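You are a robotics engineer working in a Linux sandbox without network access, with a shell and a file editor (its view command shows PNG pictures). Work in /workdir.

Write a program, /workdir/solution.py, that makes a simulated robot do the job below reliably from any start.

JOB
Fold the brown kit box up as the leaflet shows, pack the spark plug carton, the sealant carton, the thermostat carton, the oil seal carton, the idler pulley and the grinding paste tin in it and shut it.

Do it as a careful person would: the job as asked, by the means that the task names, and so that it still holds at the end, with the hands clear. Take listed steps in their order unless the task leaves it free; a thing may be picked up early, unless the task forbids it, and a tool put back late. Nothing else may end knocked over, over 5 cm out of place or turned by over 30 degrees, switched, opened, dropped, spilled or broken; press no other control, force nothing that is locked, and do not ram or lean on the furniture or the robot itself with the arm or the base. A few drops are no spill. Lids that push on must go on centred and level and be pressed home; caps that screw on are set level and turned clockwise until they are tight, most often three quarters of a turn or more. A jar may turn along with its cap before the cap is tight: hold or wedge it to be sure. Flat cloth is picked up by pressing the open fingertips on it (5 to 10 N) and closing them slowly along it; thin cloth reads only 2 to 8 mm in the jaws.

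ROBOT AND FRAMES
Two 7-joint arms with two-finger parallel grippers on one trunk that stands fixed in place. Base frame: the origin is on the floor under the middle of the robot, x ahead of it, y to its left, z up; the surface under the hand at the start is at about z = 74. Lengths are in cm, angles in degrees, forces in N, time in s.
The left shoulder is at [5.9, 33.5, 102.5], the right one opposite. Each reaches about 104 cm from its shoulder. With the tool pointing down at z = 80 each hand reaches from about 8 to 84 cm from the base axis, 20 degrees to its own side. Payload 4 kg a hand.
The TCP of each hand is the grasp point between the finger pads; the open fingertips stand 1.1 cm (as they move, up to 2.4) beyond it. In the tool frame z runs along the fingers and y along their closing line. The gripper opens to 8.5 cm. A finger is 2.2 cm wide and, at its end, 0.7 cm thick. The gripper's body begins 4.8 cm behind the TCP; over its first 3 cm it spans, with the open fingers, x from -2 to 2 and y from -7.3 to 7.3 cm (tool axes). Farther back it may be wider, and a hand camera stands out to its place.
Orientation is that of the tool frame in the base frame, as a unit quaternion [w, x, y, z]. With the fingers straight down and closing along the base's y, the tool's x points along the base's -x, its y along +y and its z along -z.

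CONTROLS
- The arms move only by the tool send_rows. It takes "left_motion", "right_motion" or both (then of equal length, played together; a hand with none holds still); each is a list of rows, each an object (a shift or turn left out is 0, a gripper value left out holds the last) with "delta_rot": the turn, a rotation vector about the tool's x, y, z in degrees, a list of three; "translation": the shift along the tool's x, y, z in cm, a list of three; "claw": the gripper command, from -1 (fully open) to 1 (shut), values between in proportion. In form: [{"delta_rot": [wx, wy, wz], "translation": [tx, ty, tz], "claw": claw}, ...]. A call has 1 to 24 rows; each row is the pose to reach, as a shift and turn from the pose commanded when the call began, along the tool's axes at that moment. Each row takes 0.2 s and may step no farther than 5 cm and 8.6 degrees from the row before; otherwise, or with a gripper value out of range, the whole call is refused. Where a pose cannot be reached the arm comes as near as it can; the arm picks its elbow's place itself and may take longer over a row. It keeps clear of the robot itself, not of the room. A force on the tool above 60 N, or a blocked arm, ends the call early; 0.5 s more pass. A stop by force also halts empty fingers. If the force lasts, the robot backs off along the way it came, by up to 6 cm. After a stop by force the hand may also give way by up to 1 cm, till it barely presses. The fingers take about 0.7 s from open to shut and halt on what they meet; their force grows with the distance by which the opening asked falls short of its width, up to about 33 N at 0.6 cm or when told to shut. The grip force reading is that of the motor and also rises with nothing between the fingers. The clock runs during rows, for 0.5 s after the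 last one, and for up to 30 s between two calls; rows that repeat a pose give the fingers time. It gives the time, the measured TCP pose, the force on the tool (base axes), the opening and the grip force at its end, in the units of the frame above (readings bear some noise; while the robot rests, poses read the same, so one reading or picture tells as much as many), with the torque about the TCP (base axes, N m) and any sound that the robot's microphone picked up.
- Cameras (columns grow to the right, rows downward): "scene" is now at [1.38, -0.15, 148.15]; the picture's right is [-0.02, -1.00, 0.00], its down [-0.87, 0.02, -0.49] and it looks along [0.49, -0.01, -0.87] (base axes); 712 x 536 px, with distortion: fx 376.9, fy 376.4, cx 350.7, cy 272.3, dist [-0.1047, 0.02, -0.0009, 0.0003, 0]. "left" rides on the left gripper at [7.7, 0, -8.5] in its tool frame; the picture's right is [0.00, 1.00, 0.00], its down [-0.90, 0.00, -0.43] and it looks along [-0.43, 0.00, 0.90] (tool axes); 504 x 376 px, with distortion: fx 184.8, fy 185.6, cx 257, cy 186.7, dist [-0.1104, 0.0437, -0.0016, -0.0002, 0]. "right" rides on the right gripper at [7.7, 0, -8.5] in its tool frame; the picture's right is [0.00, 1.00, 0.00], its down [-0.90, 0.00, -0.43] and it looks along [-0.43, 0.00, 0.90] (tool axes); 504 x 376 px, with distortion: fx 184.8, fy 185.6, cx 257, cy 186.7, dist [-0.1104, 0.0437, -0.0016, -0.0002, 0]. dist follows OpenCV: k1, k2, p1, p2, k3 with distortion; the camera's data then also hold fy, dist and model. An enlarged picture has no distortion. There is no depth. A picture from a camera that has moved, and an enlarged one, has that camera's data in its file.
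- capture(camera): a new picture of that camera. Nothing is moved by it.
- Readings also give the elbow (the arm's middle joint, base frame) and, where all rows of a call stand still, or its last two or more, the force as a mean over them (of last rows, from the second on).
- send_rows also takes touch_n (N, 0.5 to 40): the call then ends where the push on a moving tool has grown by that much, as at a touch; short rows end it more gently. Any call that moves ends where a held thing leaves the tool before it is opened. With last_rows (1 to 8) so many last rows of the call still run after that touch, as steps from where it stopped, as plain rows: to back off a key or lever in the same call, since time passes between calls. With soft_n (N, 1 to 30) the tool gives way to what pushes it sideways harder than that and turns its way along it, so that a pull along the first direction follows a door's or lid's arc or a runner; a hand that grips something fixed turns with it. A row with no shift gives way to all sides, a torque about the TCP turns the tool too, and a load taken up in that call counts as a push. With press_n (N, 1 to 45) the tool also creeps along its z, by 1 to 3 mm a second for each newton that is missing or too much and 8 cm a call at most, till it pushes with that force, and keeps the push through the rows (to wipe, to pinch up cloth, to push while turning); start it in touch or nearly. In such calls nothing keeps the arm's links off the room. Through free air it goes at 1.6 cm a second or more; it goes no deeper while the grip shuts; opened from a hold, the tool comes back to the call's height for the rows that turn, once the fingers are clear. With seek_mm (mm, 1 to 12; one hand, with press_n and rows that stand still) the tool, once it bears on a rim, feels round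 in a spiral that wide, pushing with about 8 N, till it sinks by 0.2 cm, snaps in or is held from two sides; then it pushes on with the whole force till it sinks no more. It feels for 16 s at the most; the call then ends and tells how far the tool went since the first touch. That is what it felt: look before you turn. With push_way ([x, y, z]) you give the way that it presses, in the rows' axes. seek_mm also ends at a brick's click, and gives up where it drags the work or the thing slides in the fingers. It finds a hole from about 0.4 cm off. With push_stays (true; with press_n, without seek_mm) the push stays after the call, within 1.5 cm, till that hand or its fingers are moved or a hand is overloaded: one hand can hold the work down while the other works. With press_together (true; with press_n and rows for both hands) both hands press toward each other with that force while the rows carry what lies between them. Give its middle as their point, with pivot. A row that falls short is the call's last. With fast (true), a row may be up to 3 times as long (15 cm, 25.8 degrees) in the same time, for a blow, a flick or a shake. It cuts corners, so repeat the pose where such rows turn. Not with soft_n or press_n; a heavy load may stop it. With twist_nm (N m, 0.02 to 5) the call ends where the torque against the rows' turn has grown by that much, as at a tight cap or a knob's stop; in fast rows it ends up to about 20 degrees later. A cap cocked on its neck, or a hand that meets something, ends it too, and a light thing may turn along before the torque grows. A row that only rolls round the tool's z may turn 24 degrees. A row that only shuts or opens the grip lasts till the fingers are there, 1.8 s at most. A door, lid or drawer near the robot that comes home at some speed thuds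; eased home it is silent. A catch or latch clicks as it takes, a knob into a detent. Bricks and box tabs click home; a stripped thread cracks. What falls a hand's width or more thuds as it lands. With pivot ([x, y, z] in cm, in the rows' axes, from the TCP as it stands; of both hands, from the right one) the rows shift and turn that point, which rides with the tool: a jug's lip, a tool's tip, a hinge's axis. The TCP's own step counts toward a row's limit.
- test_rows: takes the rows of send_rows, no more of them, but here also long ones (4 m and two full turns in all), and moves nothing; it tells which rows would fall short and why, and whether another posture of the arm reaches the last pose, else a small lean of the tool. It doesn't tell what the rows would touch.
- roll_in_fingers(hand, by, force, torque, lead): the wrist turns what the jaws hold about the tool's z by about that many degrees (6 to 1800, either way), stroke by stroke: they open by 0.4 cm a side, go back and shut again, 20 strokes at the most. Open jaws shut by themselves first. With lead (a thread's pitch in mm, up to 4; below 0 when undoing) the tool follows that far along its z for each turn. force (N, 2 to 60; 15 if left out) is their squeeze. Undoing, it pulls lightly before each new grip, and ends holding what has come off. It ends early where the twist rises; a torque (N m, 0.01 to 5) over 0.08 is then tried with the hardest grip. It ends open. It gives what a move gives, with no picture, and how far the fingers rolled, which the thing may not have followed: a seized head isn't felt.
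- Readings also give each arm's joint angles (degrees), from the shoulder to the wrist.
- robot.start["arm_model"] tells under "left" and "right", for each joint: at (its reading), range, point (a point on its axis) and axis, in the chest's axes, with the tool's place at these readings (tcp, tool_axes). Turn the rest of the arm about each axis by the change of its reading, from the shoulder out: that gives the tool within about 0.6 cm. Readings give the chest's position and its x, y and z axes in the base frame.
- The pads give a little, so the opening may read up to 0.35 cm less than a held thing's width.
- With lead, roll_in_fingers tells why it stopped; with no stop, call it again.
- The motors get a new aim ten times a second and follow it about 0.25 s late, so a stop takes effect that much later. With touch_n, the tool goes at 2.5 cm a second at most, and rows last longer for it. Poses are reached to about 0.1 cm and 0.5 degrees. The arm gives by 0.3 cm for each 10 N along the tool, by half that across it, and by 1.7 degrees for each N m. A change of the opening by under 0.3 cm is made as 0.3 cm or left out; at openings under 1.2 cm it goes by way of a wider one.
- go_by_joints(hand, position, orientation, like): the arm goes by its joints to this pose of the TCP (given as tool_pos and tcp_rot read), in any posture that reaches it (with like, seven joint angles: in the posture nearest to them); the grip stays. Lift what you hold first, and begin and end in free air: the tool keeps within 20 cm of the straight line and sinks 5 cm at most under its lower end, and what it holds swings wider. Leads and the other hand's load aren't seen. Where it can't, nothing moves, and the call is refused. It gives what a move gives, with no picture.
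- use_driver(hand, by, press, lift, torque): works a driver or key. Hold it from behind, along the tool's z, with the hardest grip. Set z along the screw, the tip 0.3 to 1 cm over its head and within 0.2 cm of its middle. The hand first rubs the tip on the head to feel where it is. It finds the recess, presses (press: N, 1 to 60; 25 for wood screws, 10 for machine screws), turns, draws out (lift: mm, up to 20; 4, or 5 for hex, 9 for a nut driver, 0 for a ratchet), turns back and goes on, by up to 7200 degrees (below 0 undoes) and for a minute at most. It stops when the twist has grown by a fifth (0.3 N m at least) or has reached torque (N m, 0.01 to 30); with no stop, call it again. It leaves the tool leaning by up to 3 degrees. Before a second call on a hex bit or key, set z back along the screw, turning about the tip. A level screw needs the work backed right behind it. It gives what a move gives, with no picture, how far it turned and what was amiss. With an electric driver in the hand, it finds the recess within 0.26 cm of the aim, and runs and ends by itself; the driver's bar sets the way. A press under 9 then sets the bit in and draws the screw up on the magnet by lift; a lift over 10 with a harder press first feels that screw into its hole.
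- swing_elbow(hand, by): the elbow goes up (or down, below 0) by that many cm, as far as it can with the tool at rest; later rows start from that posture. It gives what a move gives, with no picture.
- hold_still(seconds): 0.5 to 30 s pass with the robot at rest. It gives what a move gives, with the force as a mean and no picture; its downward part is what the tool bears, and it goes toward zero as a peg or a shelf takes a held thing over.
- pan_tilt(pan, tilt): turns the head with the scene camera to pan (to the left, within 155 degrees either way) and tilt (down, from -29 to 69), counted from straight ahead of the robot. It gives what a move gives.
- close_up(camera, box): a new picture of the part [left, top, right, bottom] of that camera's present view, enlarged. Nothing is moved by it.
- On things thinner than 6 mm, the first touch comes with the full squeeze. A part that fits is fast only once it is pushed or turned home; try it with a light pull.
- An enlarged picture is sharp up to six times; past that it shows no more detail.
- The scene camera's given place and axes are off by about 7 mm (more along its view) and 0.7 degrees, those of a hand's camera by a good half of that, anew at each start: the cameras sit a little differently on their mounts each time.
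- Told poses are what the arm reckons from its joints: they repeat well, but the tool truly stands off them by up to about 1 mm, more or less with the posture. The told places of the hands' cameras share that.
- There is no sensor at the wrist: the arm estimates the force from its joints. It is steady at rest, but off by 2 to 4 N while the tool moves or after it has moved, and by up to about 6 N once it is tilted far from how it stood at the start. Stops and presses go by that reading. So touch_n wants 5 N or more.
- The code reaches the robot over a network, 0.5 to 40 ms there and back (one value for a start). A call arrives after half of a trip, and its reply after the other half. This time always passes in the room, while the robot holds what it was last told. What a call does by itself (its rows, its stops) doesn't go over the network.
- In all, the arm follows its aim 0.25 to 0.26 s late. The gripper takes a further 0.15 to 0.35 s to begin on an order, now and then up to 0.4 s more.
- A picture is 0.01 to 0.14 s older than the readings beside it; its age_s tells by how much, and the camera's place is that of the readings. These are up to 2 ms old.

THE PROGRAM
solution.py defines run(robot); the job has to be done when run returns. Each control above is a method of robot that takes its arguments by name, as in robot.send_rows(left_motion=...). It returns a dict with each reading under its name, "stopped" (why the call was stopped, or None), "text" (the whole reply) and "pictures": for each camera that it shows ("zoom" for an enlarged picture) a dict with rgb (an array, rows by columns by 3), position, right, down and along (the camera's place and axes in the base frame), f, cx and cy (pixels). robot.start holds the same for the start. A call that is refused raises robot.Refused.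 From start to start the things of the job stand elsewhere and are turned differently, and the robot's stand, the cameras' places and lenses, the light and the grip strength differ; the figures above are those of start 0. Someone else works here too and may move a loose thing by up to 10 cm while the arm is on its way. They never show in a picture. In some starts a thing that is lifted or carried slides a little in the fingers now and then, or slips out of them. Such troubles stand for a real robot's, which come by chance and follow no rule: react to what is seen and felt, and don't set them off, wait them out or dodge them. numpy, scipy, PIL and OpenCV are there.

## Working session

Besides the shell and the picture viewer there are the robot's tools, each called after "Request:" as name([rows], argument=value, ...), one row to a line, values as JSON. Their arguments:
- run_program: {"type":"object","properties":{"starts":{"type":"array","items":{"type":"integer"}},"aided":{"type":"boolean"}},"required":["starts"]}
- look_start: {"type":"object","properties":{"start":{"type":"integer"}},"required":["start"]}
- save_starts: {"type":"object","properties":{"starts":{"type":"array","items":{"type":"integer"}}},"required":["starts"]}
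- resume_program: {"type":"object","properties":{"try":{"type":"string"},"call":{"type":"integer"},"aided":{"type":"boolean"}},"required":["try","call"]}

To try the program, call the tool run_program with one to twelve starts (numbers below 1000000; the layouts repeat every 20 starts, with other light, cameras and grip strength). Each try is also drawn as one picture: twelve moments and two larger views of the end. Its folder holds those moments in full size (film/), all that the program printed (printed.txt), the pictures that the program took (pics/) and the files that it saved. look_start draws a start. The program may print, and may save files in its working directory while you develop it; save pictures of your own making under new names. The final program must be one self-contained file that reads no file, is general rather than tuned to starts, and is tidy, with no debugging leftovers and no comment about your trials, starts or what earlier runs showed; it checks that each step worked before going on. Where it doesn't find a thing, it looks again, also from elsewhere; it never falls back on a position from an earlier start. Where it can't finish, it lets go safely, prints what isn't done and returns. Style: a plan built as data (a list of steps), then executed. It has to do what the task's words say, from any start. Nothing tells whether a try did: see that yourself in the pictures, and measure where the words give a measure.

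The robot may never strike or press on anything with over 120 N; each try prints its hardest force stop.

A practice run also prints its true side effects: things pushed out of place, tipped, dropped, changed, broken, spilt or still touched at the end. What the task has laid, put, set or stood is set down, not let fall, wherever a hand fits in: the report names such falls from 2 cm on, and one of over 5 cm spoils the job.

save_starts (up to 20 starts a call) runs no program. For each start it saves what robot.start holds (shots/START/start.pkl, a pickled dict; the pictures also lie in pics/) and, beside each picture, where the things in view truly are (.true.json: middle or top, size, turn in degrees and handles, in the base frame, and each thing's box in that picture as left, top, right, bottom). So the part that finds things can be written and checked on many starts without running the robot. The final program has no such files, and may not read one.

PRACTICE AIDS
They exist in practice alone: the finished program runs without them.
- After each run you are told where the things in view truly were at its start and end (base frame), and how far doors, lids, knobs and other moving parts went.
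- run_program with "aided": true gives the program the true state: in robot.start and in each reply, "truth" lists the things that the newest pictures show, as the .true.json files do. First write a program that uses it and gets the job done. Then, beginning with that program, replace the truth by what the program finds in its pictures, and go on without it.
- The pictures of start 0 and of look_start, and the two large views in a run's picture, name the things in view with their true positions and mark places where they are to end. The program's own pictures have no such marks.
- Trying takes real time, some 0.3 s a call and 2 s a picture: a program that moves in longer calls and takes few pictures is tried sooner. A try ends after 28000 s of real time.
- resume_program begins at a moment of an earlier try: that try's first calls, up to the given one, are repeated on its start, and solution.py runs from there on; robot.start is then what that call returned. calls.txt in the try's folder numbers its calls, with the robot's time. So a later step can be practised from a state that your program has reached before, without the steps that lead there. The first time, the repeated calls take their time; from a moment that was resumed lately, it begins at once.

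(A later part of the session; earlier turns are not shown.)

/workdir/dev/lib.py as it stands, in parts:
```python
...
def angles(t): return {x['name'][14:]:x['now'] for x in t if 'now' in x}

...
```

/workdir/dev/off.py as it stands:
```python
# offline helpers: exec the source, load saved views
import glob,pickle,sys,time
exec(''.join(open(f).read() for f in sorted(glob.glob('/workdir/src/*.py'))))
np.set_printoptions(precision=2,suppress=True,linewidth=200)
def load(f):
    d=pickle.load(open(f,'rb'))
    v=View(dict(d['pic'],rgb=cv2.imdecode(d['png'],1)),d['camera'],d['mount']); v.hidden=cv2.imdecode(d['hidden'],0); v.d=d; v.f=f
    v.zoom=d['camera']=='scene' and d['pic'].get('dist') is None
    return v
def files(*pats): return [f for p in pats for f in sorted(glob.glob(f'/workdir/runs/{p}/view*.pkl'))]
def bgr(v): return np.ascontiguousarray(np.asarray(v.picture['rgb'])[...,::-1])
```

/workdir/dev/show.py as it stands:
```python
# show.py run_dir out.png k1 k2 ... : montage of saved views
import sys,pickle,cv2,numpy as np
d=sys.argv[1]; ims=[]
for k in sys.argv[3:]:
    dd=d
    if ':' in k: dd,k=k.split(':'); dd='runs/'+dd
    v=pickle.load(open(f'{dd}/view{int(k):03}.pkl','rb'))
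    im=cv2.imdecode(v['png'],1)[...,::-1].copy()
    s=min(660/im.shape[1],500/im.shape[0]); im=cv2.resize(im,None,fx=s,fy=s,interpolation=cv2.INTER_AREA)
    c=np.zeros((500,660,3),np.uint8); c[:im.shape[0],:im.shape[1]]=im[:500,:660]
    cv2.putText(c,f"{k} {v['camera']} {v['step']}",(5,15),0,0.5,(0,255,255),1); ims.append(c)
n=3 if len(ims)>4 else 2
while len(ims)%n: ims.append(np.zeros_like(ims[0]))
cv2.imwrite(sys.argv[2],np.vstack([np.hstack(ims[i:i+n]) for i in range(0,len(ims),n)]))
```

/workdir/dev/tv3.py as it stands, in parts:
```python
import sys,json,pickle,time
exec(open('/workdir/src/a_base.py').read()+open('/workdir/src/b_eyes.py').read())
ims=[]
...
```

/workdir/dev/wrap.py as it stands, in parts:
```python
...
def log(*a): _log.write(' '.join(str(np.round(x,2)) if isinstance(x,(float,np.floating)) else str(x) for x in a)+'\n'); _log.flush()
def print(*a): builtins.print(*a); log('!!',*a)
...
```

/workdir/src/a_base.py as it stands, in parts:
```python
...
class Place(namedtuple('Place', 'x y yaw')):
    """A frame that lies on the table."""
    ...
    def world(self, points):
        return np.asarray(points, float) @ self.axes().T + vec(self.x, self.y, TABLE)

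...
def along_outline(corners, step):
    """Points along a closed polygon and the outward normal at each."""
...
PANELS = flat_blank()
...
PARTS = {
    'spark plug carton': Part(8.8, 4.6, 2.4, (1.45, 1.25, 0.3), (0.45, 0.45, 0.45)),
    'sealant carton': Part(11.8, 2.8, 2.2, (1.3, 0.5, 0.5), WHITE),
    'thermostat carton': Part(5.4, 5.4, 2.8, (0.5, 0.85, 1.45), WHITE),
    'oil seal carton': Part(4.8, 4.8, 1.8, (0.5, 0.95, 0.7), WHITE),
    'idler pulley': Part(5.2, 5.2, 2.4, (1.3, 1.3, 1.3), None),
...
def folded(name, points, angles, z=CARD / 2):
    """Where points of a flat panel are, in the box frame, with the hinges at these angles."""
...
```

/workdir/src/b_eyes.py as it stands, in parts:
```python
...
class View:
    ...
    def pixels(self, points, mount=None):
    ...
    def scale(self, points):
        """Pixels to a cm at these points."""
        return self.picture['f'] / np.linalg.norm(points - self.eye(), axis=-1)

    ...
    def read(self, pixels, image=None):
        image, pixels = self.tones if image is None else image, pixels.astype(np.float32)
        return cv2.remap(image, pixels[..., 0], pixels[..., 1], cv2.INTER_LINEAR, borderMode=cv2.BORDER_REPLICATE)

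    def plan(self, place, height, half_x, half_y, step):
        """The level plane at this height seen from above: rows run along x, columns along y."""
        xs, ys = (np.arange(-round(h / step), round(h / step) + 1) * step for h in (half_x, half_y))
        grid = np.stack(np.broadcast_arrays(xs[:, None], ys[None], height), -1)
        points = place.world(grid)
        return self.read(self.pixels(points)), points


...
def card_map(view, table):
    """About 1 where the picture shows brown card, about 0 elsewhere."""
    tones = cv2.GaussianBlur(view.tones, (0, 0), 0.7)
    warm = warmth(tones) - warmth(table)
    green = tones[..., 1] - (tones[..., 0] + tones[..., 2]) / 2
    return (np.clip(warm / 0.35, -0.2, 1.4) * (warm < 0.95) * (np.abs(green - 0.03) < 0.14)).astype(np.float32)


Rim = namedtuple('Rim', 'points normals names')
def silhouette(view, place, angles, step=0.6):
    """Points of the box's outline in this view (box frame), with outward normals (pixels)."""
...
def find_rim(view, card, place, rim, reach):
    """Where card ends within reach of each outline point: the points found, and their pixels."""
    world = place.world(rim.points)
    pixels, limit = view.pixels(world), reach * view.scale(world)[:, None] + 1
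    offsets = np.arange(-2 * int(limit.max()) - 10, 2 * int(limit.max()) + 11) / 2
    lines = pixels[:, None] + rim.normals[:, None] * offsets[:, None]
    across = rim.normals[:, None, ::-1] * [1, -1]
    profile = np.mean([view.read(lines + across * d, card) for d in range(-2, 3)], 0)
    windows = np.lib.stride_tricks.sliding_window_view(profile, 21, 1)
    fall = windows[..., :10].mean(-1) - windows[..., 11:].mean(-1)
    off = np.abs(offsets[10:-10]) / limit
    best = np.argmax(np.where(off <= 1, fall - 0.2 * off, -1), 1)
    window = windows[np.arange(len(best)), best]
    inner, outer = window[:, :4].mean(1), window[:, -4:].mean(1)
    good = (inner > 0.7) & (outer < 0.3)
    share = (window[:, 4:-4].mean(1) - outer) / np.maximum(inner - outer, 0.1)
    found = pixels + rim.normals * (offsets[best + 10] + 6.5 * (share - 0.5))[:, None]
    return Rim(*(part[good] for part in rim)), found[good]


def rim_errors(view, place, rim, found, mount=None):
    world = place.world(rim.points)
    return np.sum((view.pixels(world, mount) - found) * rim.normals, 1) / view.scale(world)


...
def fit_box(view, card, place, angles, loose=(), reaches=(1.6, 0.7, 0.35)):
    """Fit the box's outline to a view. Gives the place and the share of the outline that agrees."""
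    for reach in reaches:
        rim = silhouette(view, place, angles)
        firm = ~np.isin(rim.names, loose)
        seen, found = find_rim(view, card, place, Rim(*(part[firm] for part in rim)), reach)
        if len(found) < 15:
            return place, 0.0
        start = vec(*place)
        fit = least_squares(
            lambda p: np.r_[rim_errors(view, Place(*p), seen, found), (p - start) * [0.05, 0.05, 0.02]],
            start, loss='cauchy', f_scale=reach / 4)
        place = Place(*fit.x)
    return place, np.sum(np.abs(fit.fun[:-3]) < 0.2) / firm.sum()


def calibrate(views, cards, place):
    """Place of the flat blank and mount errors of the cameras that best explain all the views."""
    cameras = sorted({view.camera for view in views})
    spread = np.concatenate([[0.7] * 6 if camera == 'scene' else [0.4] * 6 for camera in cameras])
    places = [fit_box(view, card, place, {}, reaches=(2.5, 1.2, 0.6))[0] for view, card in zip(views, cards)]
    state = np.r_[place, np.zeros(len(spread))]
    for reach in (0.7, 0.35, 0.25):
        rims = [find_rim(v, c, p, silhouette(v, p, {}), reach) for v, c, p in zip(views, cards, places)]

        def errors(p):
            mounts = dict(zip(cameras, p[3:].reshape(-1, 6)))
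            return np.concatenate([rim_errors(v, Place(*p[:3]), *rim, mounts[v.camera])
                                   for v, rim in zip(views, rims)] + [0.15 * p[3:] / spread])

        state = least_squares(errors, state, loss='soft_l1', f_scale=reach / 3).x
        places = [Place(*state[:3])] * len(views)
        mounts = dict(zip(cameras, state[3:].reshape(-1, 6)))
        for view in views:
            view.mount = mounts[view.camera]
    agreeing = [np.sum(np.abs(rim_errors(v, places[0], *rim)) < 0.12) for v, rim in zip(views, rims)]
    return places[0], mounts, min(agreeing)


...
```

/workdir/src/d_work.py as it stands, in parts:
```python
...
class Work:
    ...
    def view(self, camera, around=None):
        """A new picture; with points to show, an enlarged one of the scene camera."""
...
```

View /tmp/a.png

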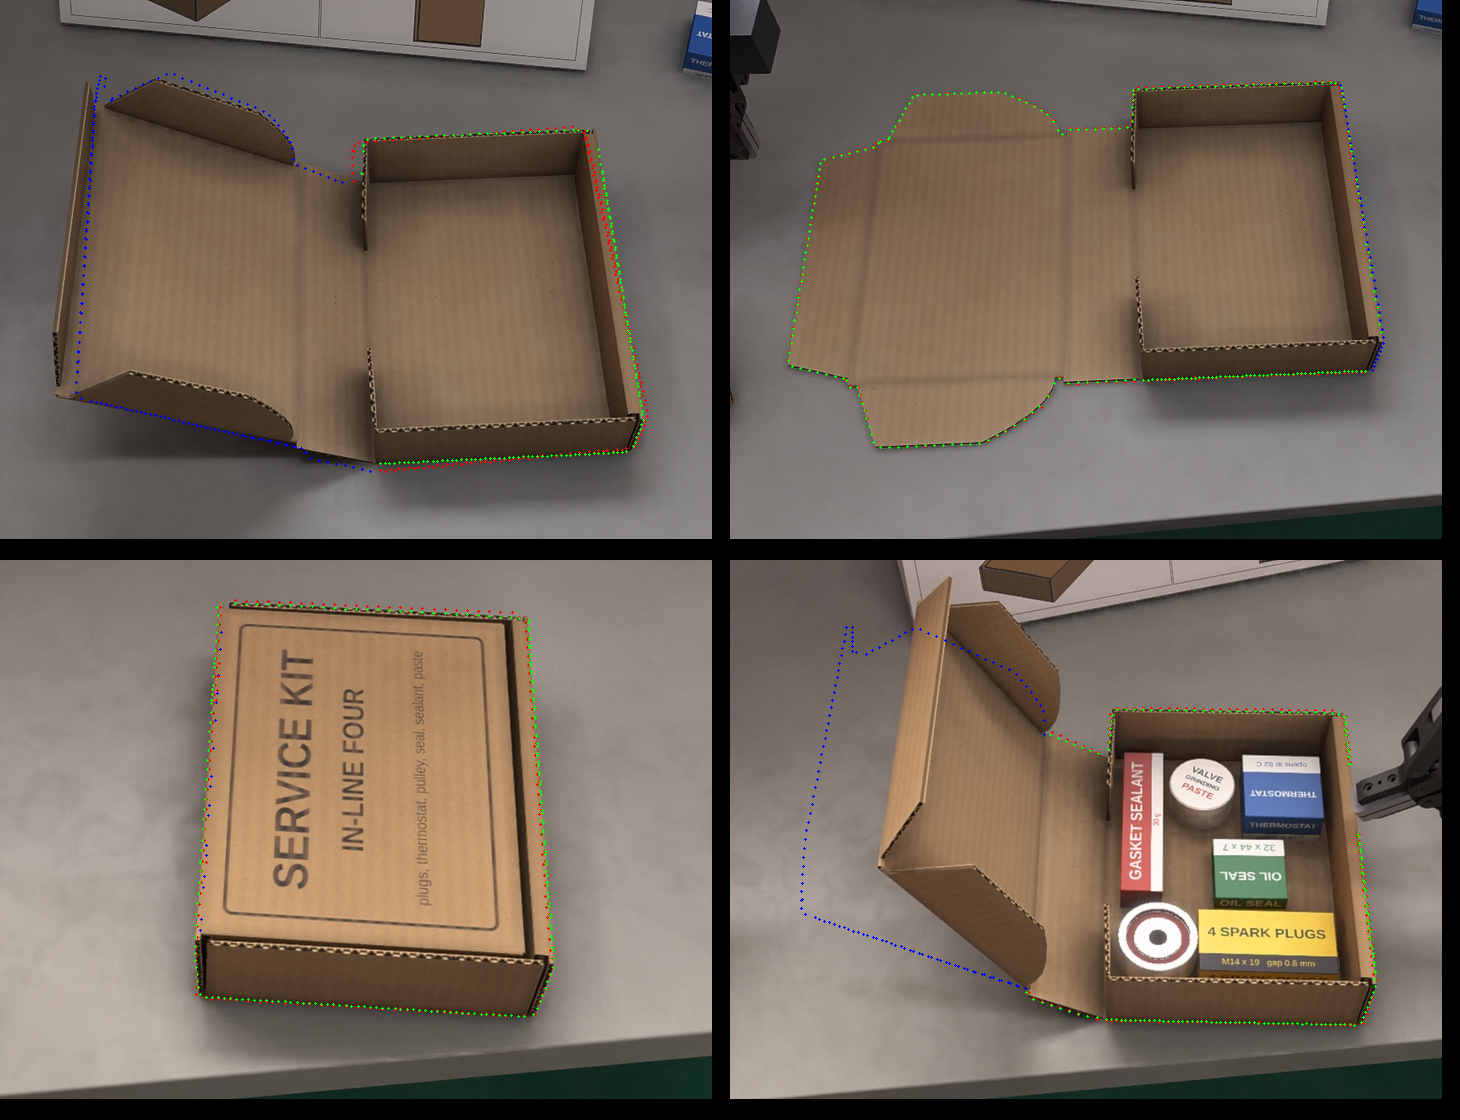

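```bash
cd /workdir; cat > dev/t1.py <<'EOF'
exec(open('/workdir/dev/off.py').read())
v=load('runs/058_start0/view030.pkl'); d=v.d
card=card_map(v,d['tables']['scene']); place=Place(*d['box']); print(place,d['tbox'])
for reach in (1.6,0.7,0.35):
    rim=silhouette(v,place,d['angles']); firm=~np.isin(rim.names,d['loose'])
    print(firm.sum(),len(firm))
    seen,found=find_rim(v,card,place,Rim(*(x[firm] for x in rim)),reach)
    e=rim_errors(v,place,seen,found)
    for n in set(seen.names): print(n,e[seen.names==n].round(1))
    break
EOF
python3 dev/t1.py
```

```text
Place(x=np.float64(42.24867077903099), y=np.float64(-8.527543378516738), yaw=np.float64(-2.096356615367766)) (42.3, -8.6, -2.1453050213192597)
334 334
near wing [-1.2 -1.2 -1.1 -1.1 -1.  -1.  -1.  -0.9 -0.9 -0.9 -0.8 -0.7 -0.5]
far wing [0.8 1.  1.1 1.1 1.1 1.2 1.2 1.3 1.3 1.1 1.1 1.1 1.2 1.3 1.3 1.4 1.4 1.5 1.6 1.6 1.4 1.  0.5 0.5 0.5 0.6 0.6]
far wall [0.1 0.1 0.1 0.1 0.1 0.1 0.1 0.1 0.1 0.1 0.1 0.1 0.1 0.1 0.1 0.1 0.1 0.1 0.1 0.1 0.1 0.1 0.1 0.1 0.1 0.1]
far back ear [ 0.1  0.   0.   0.  -0. ]
lid [ 0.9  1.6  1.7 -1.6 -1.5 -1.5 -1.6 -1.5 -1.6 -1.5 -1.6 -1.6 -1.6 -1.6 -1.5 -1.6 -1.6 -1.6 -1.6 -1.6 -1.6 -1.6 -1.6 -1.6 -1.6 -1.6 -1.6 -1.6 -1.6 -1.6 -1.6 -1.6 -1.5 -1.4 -1.3 -1.2 -1.3 -1.2 -1.2
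 -1.2 -1.1 -1.1 -1.  -1.  -1.  -0.9 -0.9 -0.9 -0.7]
back wall [ 0.2  0.2  0.3  0.3  0.4  0.4  0.5 -0.4 -0.3 -0.3 -0.2 -0.2 -0.1  0.   0.1]
floor [-0. -0. -0. -0. -0. -0. -0. -0. -0. -0. -0. -0.  0.  0. -0.  0. -0. -0. -0.  0. -0.  0. -0.  0.  0.  0.  0.]
flap [ 1.6 -1.3 -1.4 -1.5 -1.6 -1.5 -1.6 -1.6 -1.6 -1.6 -1.5 -1.5 -1.5 -1.5 -1.5 -1.5 -1.5 -1.5 -1.5 -1.5 -1.5 -1.5 -1.5 -1.5 -1.5 -1.5 -1.5 -1.5 -1.5 -1.5 -1.5 -1.5 -1.5]
wall top [-0.1  0.1  0.1  0.1  0.1  0.1  0.1  0.   0.   0.   0.   0.   0.   0.   0.   0.   0.   0.   0.   0.   0.   0.  -0.   0.   0.   0.  -0.  -0.  -0.  -0.  -0.  -0.  -0.  -0.  -0.  -0. ]
near wall [0.1 0.1 0.1 0.1 0.1 0.1 0.1 0.1 0.1 0.1 0.1 0.1 0.1 0.1 0.1 0.1 0.1 0.1 0.1 0.1 0.1 0.1 0.1 0.1 0.1 0.1]
front wall [0.1 0.1 0.1 0.1 0.1 0.1 0.1 0.1 0.1 0.1 0.1 0.1 0.1 0.1 0.1 0.1 0.1 0.1 0.1 0.1 0.1 0.1 0.1 0.1 0.1 0.2 0.2 0.2 0.2 0.2 0.2 0.2 0.2 0.2 0.2 0.2 0.2 0.2 0.1 0.2 0.1 0.1 0.1 0.2]
```

```bash
cd /workdir; python3 - <<'EOF'
s=open('src/b_eyes.py').read()
s=s.replace("firm = ~np.isin(rim.names, loose)","firm = ~np.isin(rim.names, list(loose))")
s=s.replace('''def calibrate(views''','''def hinge_angle(view, place, angles, name):
    """The angle at which the edges of a panel, and of those that hang on it, best match the view's."""
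    def outline(panel, angle):
        points = along_outline(PANELS[panel].outline, 0.4)[0]
        return view.pixels(place.world(folded(panel, points, {**angles, name: angle})))

    moving = [name]
    for other, panel in PANELS.items():
        moving += [other] * (panel.parent in moving)
    fixed = view.hidden.copy()
    for other in set(PANELS) - set(moving):
        cv2.polylines(fixed, [outline(other, 0).round().astype(np.int32)], True, 1, 7)
    tones = cv2.GaussianBlur(view.tones, (0, 0), 0.8)
    slope = np.sqrt(sum(np.mean(g * g, -1) for g in np.gradient(tones, axis=(0, 1))))
    evidence = cv2.GaussianBlur(np.clip(cv2.dilate(slope, np.ones((3, 3))) / 0.06, 0, 1), (0, 0), 1.2)
    evidence[fixed > 0] = 0.5
    trials = np.arange(-70, 181, 1.5)
    scores = [view.read(np.concatenate([outline(panel, angle) for panel in moving])[None], evidence).mean()
              for angle in trials]
    return float(trials[np.argmax(scores)])


def calibrate(views''')
open('src/b_eyes.py','w').write(s)
EOF
cat > dev/t2.py <<'EOF'
exec(open('/workdir/dev/off.py').read())
names=[n for n in PANELS if n not in('floor','wall top','inner wall')]
res={n:[] for n in names}
for f in files(*sys.argv[1:]):
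    v=load(f); d=v.d
    if not v.zoom or not d['tbox'] or 'blank' in d['step'] and 'find' in d['step']: continue
    ta=d['tangles']; A=dict(d['angles'])
    card=card_map(v,d['tables']['scene'])
    p,a=fit_box(v,card,Place(*d['tbox']),A,d['loose'])
    if a<0.6: print('skip',f,a); continue
    out=[]
    for n in names:
        if n not in ta or ('ear' in n and 'front' in n and A.get('front wall')) or (A.get('lid') and n not in('lid',)): continue
        if 'pack' in d['step'] and n not in ('back wall','lid'): continue
        t=time.time(); m=hinge_angle(v,p,A,n); res[n].append((ta[n],m))
        if abs(m-ta[n])>4: out.append(f'{n} {ta[n]:.0f}->{m:.0f}')
    print(f[-22:-4],f'{a:.2f}',out)
for n in names:
    r=np.array(res[n]); e=r[:,1]-r[:,0]; print(n,len(r),np.median(e),np.percentile(np.abs(e),[50,90,100]))
EOF
time python3 dev/t2.py '058*'
```

```text
058_start0/view007 0.97 ['near wall 0->-18', 'far wing 0->5', 'far front ear -0->5', 'far back ear 0->-70']
058_start0/view008 1.00 ['front wall 0->96', 'far front ear -0->5', 'far back ear 0->5']
058_start0/view009 1.00 ['front wall 0->96', 'near wall 90->60', 'far front ear -0->6']
058_start0/view010 1.00 ['front wall 0->107', 'far front ear 0->5']
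058_start0/view011 1.00 ['front wall 0->107', 'far front ear 0->5', 'far back ear 0->-70']
058_start0/view012 1.00 ['front wall 0->107']
058_start0/view013 1.00 ['front wall 0->107', 'far back ear -40->170']
058_start0/view014 1.00 ['front wall 0->107', 'far front ear 89->98']
058_start0/view015 0.99 ['front wall 0->107', 'near front ear -41->-46', 'far front ear 89->98', 'far back ear -40->-70']
058_start0/view016 1.00 ['front wall 1->107', 'near front ear 88->95', 'far front ear 89->98']
058_start0/view017 1.00 ['near front ear 88->95', 'far front ear 89->120']
058_start0/view018 1.00 ['front wall 1->107', 'near front ear 88->95', 'far front ear 89->96', 'far back ear 87->82']
058_start0/view019 0.99 ['flap 0->-6', 'near wing 0->-18', 'near front ear 88->95', 'near back ear -41->-56', 'far front ear 89->124', 'far back ear 87->82']
058_start0/view020 1.00 ['front wall 0->107', 'near front ear 88->95', 'near back ear 88->83', 'far front ear 88->98', 'far back ear 87->82']
058_start0/view021 1.00 ['front wall 0->107', 'near front ear 88->95', 'near back ear 88->83', 'far front ear 88->98', 'far back ear 87->-70']
058_start0/view022 1.00 ['front wall 90->104', 'back wall 0->90', 'far back ear 87->82']
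058_start0/view023 1.00 ['back wall 0->90', 'flap 0->-70', 'near wing 0->-32', 'far back ear 87->92']
058_start0/view024 1.00 ['far back ear 87->82']
058_start0/view025 1.00 ['far wing 0->-70', 'far back ear 87->-70']
058_start0/view026 1.00 ['far back ear 87->82']
058_start0/view027 1.00 []
058_start0/view028 1.00 ['far back ear 87->92']
058_start0/view029 1.00 ['far back ear 87->92']
058_start0/view030 1.00 ['lid -0->-14', 'flap 66->47', 'near wing 91->77', 'far wing 91->-67']
058_start0/view032 1.00 ['lid -0->-14', 'flap 66->47', 'near wing 91->76', 'far wing 91->-67']
058_start0/view034 0.99 []Traceback (most recent call last):
  File "/workdir/dev/t2.py", line 9, in <module>
    p,a=fit_box(v,card,Place(*d['tbox']),A,d['loose'])
        ~~~~~~~^^^^^^^^^^^^^^^^^^^^^^^^^^^^^^^^^^^^^^^
  File "<string>", line 323, in fit_box
  File "<string>", line 280, in find_rim
    return umr_maximum(a, axis, None, out, keepdims, initial, where)
ValueError: zero-size array to reduction operation maximum which has no identity

real	0m46.396s
user	0m45.659s
sys	0m0.884s
```

```bash
cd /workdir; python3 - <<'EOF'
s=open('src/b_eyes.py').read()
s=s.replace('''    """The angle at which the edges of a panel, and of those that hang on it, best match the view's."""''','''    """The angle at which the edges of a panel, and of those that hang on it, best match the view's.

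    Seen edge on, a panel tells little, so angles near the expected one have a small head start.
    """''')
s=s.replace('''    return float(trials[np.argmax(scores)])''','''    return float(trials[np.argmax(scores + 0.08 * np.exp(-((trials - angles[name]) / 20) ** 2))])''')
s=s.replace('''    offsets = np.arange(-2 * int(limit.max()) - 10''','''    offsets = np.arange(-2 * int(limit.max()) - 10''')
s=s.replace('''        seen, found = find_rim(view, card, place, Rim(*(part[firm] for part in rim)), reach)
        if len(found) < 15:''','''        if firm.sum() < 15:
            return place, 0.0
        seen, found = find_rim(view, card, place, Rim(*(part[firm] for part in rim)), reach)
        if len(found) < 15:''')
open('src/b_eyes.py','w').write(s)
EOF
cat > dev/t2.py <<'EOF'
exec(open('/workdir/dev/off.py').read())
# for each confirm view: the measured angle; and the same test on the confirm view before it (a fold that did not take)
EXP={'near wall':90,'far wall':90,'near wing':91,'far wing':91,'flap':66,'back wall':33,'lid':92,'front wall':90}
for run in sorted(r for p in sys.argv[1:] for r in glob.glob('/workdir/runs/'+p)):
    prev=None; out=[]
    for l in open(run+'/log.txt'):
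        m=re.match(r'\s+hinge (\d+) (.*) true',l)
        if not m: continue
        v=load(f'{run}/view{int(m[1]):03}.pkl'); n=m[2]; d=v.d; A=dict(d['angles']); A[n]=EXP.get(n,88)
        p,a=fit_box(v,card_map(v,d['tables']['scene']),Place(*d['box']),A,d['loose'])
        s=f"{n} {d['tangles'].get(n,np.nan):.0f}->{hinge_angle(v,p,A,n):.0f}"
        if prev and n!='lid': s+=f" ({prev[0].d['tangles'].get(n,np.nan):.0f}->{hinge_angle(prev[0],prev[1],A,n):.0f})"
        prev=(v,p); out.append(s)
    print(run[-12:],' | '.join(out))
EOF
time python3 dev/t2.py '058*'
```

```text
s/058_start0 near wall 90->86 | far wall 89->88 (0->76) | far front ear 89->98 (-40->-38) | near front ear 88->95 (-41->-44) | far back ear 87->82 (-40->-38) | near back ear 88->83 (-41->-43) | front wall 90->90 (0->101) | near wing 91->90 (0->2) | far wing 91->92 (0->2) | flap 66->66 (0->0) | back wall 33->32 (-0->-1)
s/058_start3 near wall 90->86 | far wall 88->88 (0->4) | far front ear 89->84 (-39->-36) | near front ear 89->86 (-40->-38) | far back ear 88->92 (-39->-40) | near back ear 88->94 (-40->-46) | front wall 90->86 (0->101) | near wing 92->92 (0->-4) | far wing 91->89 (0->78) | flap 67->64 (0->10) | back wall 34->34 (-0->0) | lid 93->90
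real	0m8.304s
user	0m8.126s
sys	0m0.348s
```

```bash
cd /workdir; cat dev/tv3.py; python3 dev/show.py runs/058_start3 /tmp/a.png 7 37 39 42 43 54 55 60 61 66 67 69
```

```text
import sys,json,pickle,time
exec(open('/workdir/src/a_base.py').read()+open('/workdir/src/b_eyes.py').read())
ims=[]
for n in (0,4,8,12,14,15):
    s=pickle.load(open(f'/workdir/shots/{n}/start.pkl','rb')); T={t['name']:t for t in json.load(open(f'/workdir/shots/{n}/pics/000_scene.true.json'))['things']}
    vs=[View(s['pictures'][c],c,np.zeros(6)) for c in('scene','left','right')]; v=vs[0]
    tabs=[table_tone(x) for x in vs]; cards=[card_map(x,t) for x,t in zip(vs,tabs)]; b=T['brown kit box']
    p,m,ag=calibrate(vs,cards,Place(*b['centre'][:2],b['yaw'])); l=find_leaflet(v,tabs[0],p)[1]
    k=2; im=cv2.resize(np.ascontiguousarray(s['pictures']['scene']['rgb'][...,::-1]),None,fx=k,fy=k)
    for lean,col in((15,(0,0,255)),(22,(0,255,0)),(29,(255,0,0))):
        P=l.world([(h*sin(lean),y,h*cos(lean)) for y,h in((-21,0),(-21,29.7),(21,29.7),(21,0))])
        cv2.polylines(im,[((v.pixels(P)+.5)*k).astype(np.int32)],True,col,1)
    c=v.pixels(l.world([[4,0,14]]))[0]*k
    ims.append(cv2.getRectSubPix(im,(520,400),(float(c[0]),float(c[1]))))
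cv2.imwrite('/workdir/pics/t.png',np.vstack([np.hstack(ims[:3]),np.hstack(ims[3:])]))
```

View /tmp/a.png

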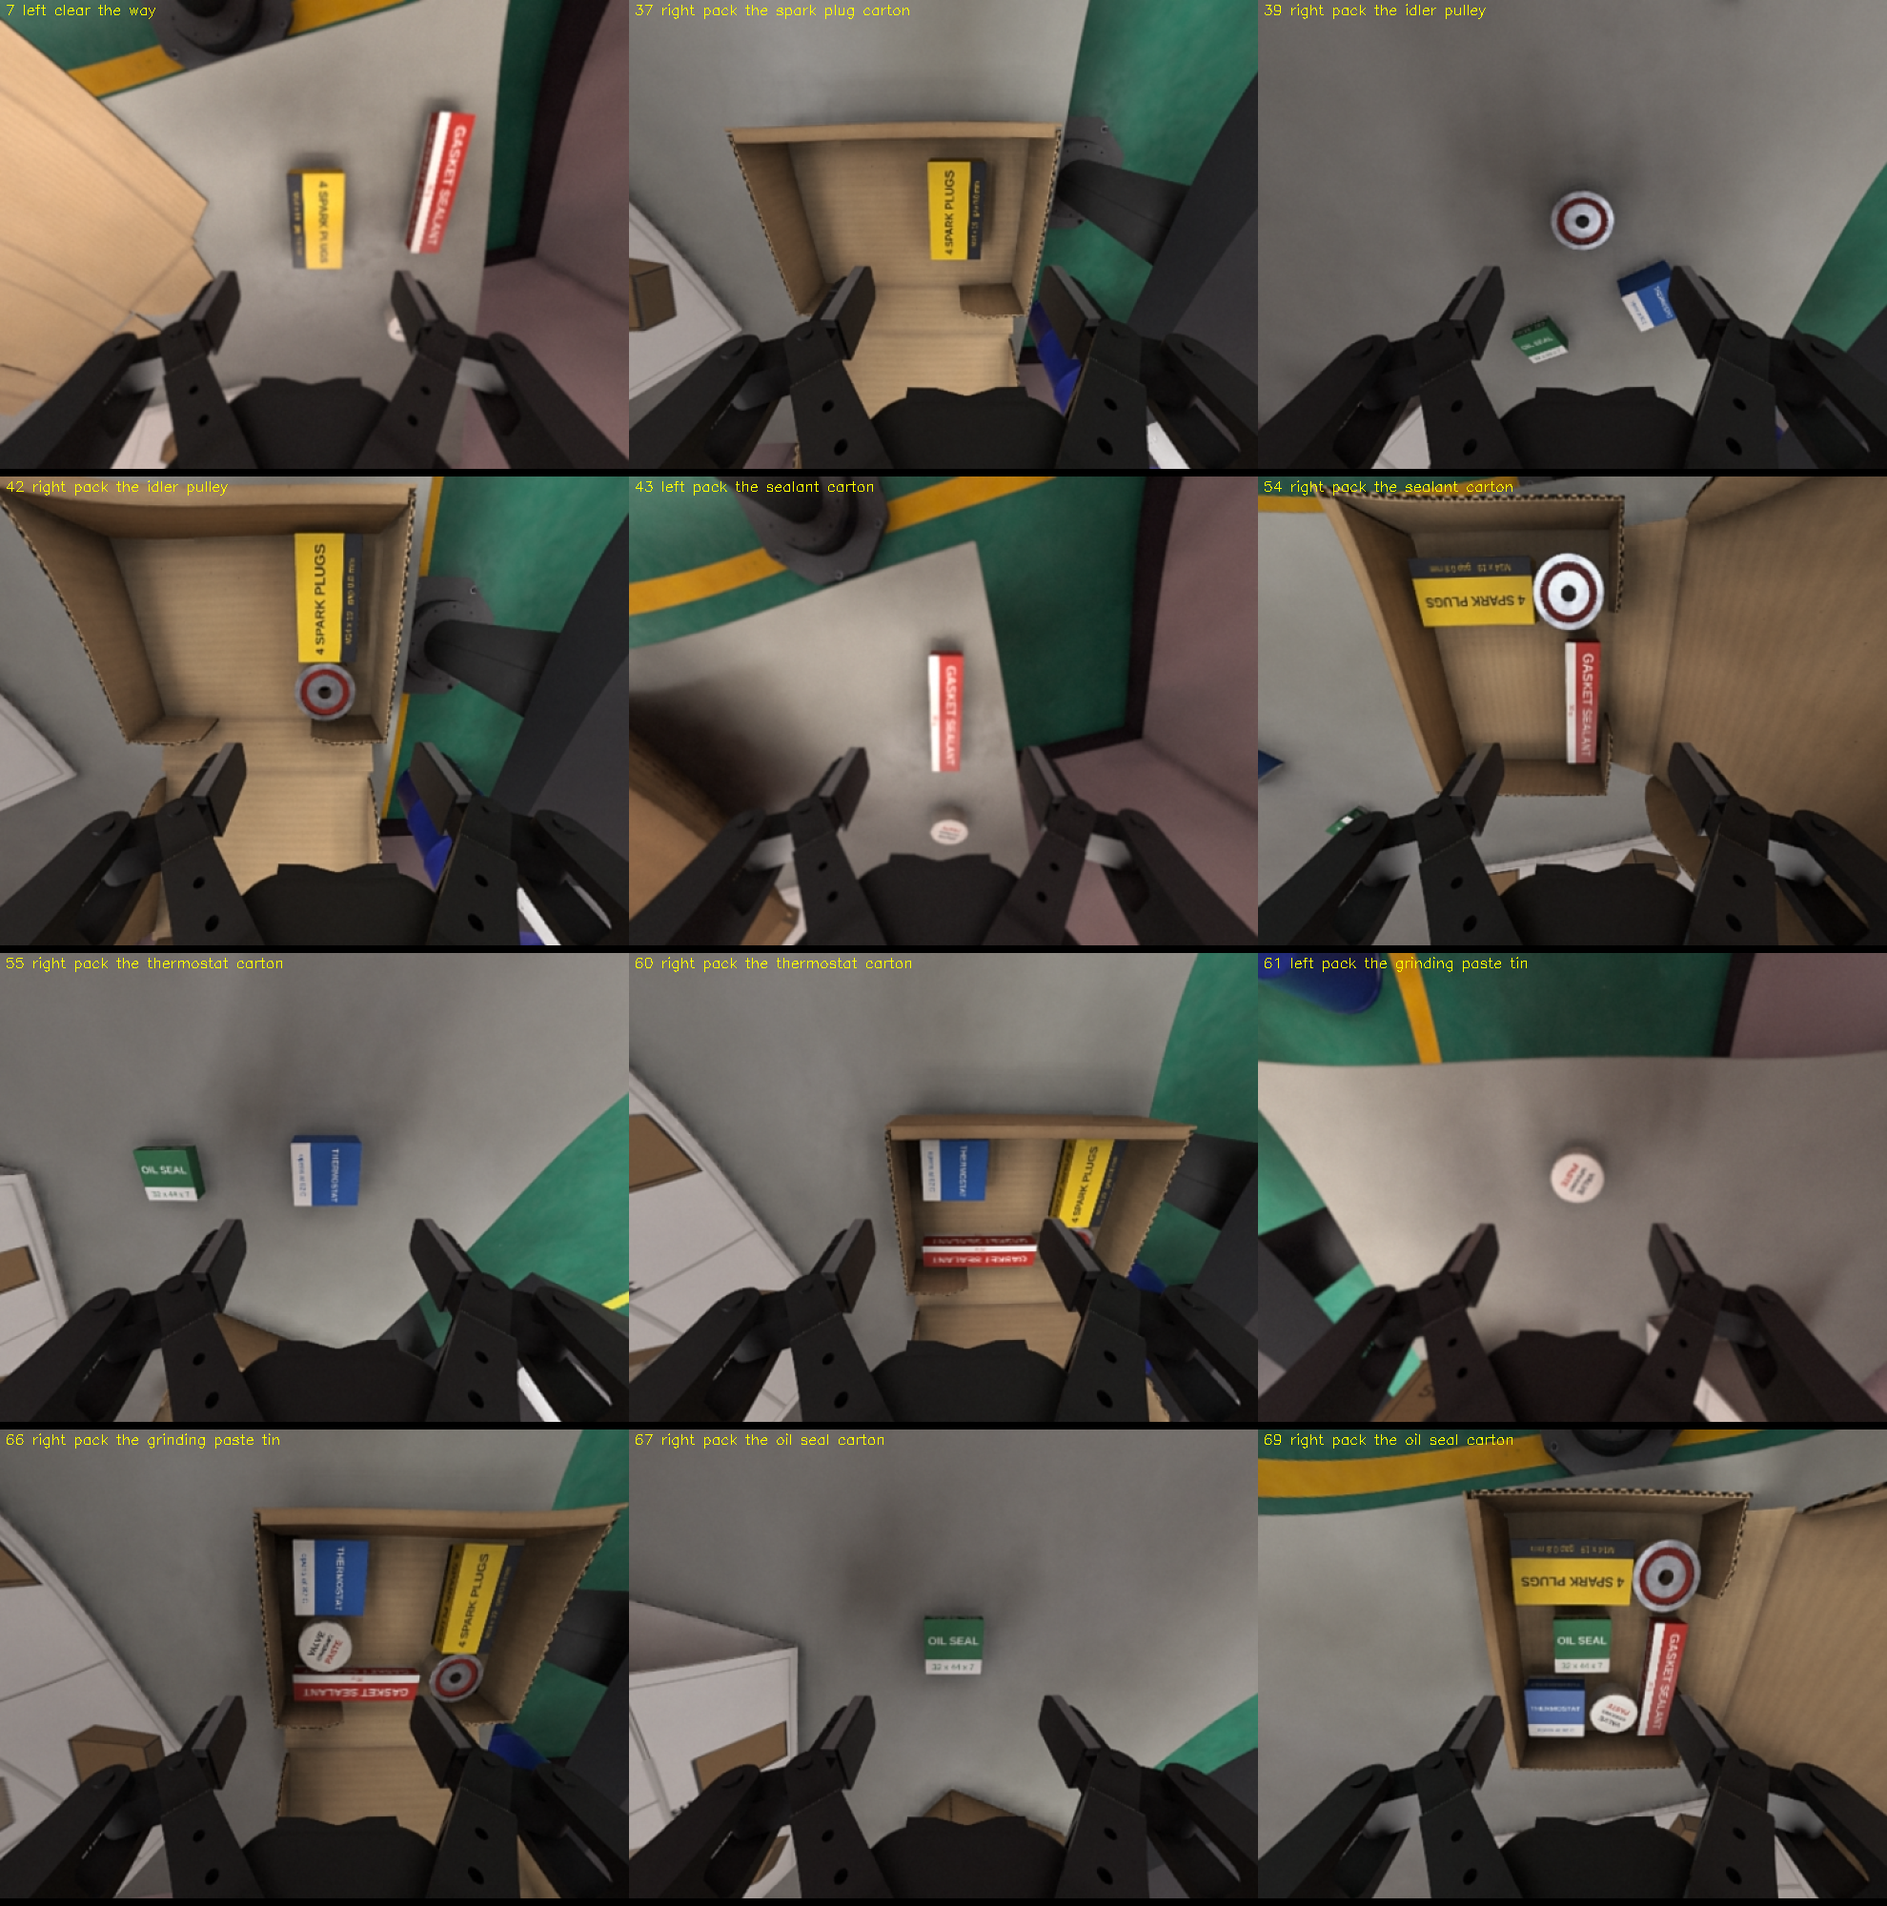

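```bash
cd /workdir; cat > dev/t3.py <<'EOF'
exec(open('/workdir/dev/off.py').read())
rows=[]
for name in PARTS:
    ims=[]
    for f in files('058*'):
        d=pickle.load(open(f,'rb'))
        if d['camera']=='scene' or name not in d['truth'] or not d['tables'].get(d['camera'],None) is not None: continue
        v=load(f); t=d['truth'][name]; p=Place(*t['centre'][:2],t['yaw']); h=t['centre'][2]-74+PARTS[name].height/2
        px=v.pixels(p.world(h*Z))
        if np.linalg.norm(px-(257,170))>90 or v.scale(p.world(h*Z))<8: continue
        tones,_=v.plan(p,h,7,4,0.05); rel=np.exp(tones-d['tables'][d['camera']])
        ims.append(np.clip(rel[...,::-1]*130,0,255).astype(np.uint8))
        if len(ims)<=6:
            w=PARTS[name].width; col=lambda y: rel[140-30:140+30,80+int(y*w/0.05)].mean(0)
            print(name[:8],f[-11:-4],t['size'],col(0.42),col(-0.45),col(0.1))
    ims=(ims+[np.zeros((281,161,3),np.uint8)]*12)[:12]; rows.append(np.hstack(ims))
cv2.imwrite('/tmp/a.png',np.vstack(rows))
EOF
python3 dev/t3.py
```

```text
spark pl view033 [8.8, 4.6, 2.4] [1.69 1.46 0.44] [0.42 0.41 0.42] [1.17 1.03 0.38]
spark pl view035 [8.8, 4.6, 2.4] [0.87 0.72 0.58] [0.94 0.79 0.64] [0.89 0.74 0.6 ]
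spark pl view037 [8.8, 4.6, 2.4] [1.62 1.38 0.33] [0.39 0.39 0.41] [1.21 1.03 0.34]
spark pl view038 [8.8, 4.6, 2.4] [1.58 1.34 0.33] [0.4  0.39 0.39] [1.14 0.97 0.32]
spark pl view007 [8.8, 4.6, 2.4] [1.93 1.68 0.65] [0.63 0.63 0.65] [1.59 1.41 0.63]
spark pl view008 [8.8, 4.6, 2.4] [1.38 1.14 0.5 ] [0.58 0.57 0.58] [1.34 1.12 0.53]
sealant  view043 [11.8, 2.8, 2.2] [1.63 0.86 0.86] [1.87 1.93 1.97] [1.85 1.29 1.31]
sealant  view045 [11.8, 2.8, 2.2] [1.51 0.79 0.79] [1.6  1.63 1.66] [1.7  1.16 1.17]
sealant  view049 [11.8, 2.8, 2.2] [1.52 0.78 0.77] [1.68 1.72 1.76] [1.72 1.16 1.17]
sealant  view053 [11.8, 2.8, 2.2] [1.33 0.72 0.68] [1.89 1.84 1.84] [1.62 1.05 1.03]
sealant  view054 [11.8, 2.8, 2.2] [1.38 0.72 0.71] [1.97 1.93 1.93] [1.52 1.   0.99]
sealant  view065 [11.8, 2.8, 2.2] [1.16 0.46 0.4 ] [1.78 1.75 1.75] [1.41 0.84 0.81]
thermost view055 [5.4, 5.4, 2.8] [0.46 0.75 1.33] [1.59 1.58 1.61] [0.41 0.66 1.16]
thermost view059 [5.4, 5.4, 2.8] [0.43 0.79 1.42] [1.73 1.7  1.68] [0.42 0.73 1.31]
thermost view060 [5.4, 5.4, 2.8] [0.4  0.7  1.26] [1.41 1.41 1.42] [0.38 0.65 1.14]
thermost view065 [5.4, 5.4, 2.8] [0.4  0.71 1.27] [1.45 1.46 1.48] [0.39 0.7  1.24]
thermost view066 [5.4, 5.4, 2.8] [0.41 0.7  1.24] [1.26 1.27 1.28] [0.36 0.62 1.1 ]
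thermost view069 [5.4, 5.4, 2.8] [0.82 1.05 1.54] [1.84 1.86 1.89] [1.04 1.25 1.65]
oil seal view067 [4.8, 4.8, 1.8] [0.42 0.76 0.56] [1.72 1.73 1.77] [1.01 1.24 1.13]
oil seal view069 [4.8, 4.8, 1.8] [0.59 1.06 0.78] [1.89 1.92 1.92] [1.09 1.4  1.23]
idler pu view039 [5.2, 5.2, 2.4] [0.99 0.99 1.06] [1.57 1.62 1.77] [1.28 1.29 1.41]
idler pu view041 [5.2, 5.2, 2.4] [1.02 0.96 0.92] [1.01 0.9  0.94] [0.95 0.86 0.91]
idler pu view042 [5.2, 5.2, 2.4] [1.18 1.13 1.11] [0.96 0.9  0.93] [1.02 0.94 0.99]
idler pu view053 [5.2, 5.2, 2.4] [1.6  1.63 1.74] [1.55 1.61 1.71] [1.54 1.59 1.71]
idler pu view054 [5.2, 5.2, 2.4] [1.61 1.66 1.77] [1.76 1.86 1.97] [1.76 1.83 1.96]
idler pu view065 [5.2, 5.2, 2.4] [1.03 0.98 0.99] [0.88 0.83 0.85] [0.88 0.8  0.83]
grinding view061 [4.6, 4.4, 2.5] [1.54 1.51 1.53] [1.08 1.05 1.05] [1.49 1.47 1.5 ]
grinding view065 [4.6, 4.4, 2.5] [1.4  1.34 1.28] [1.43 1.39 1.35] [1.51 1.49 1.47]
grinding view066 [4.6, 4.4, 2.5] [0.95 0.92 0.89] [1.26 1.21 1.18] [1.23 1.2  1.18]
grinding view069 [4.6, 4.4, 2.5] [1.64 1.64 1.63] [1.53 1.51 1.5 ] [1.95 1.98 1.99]
```

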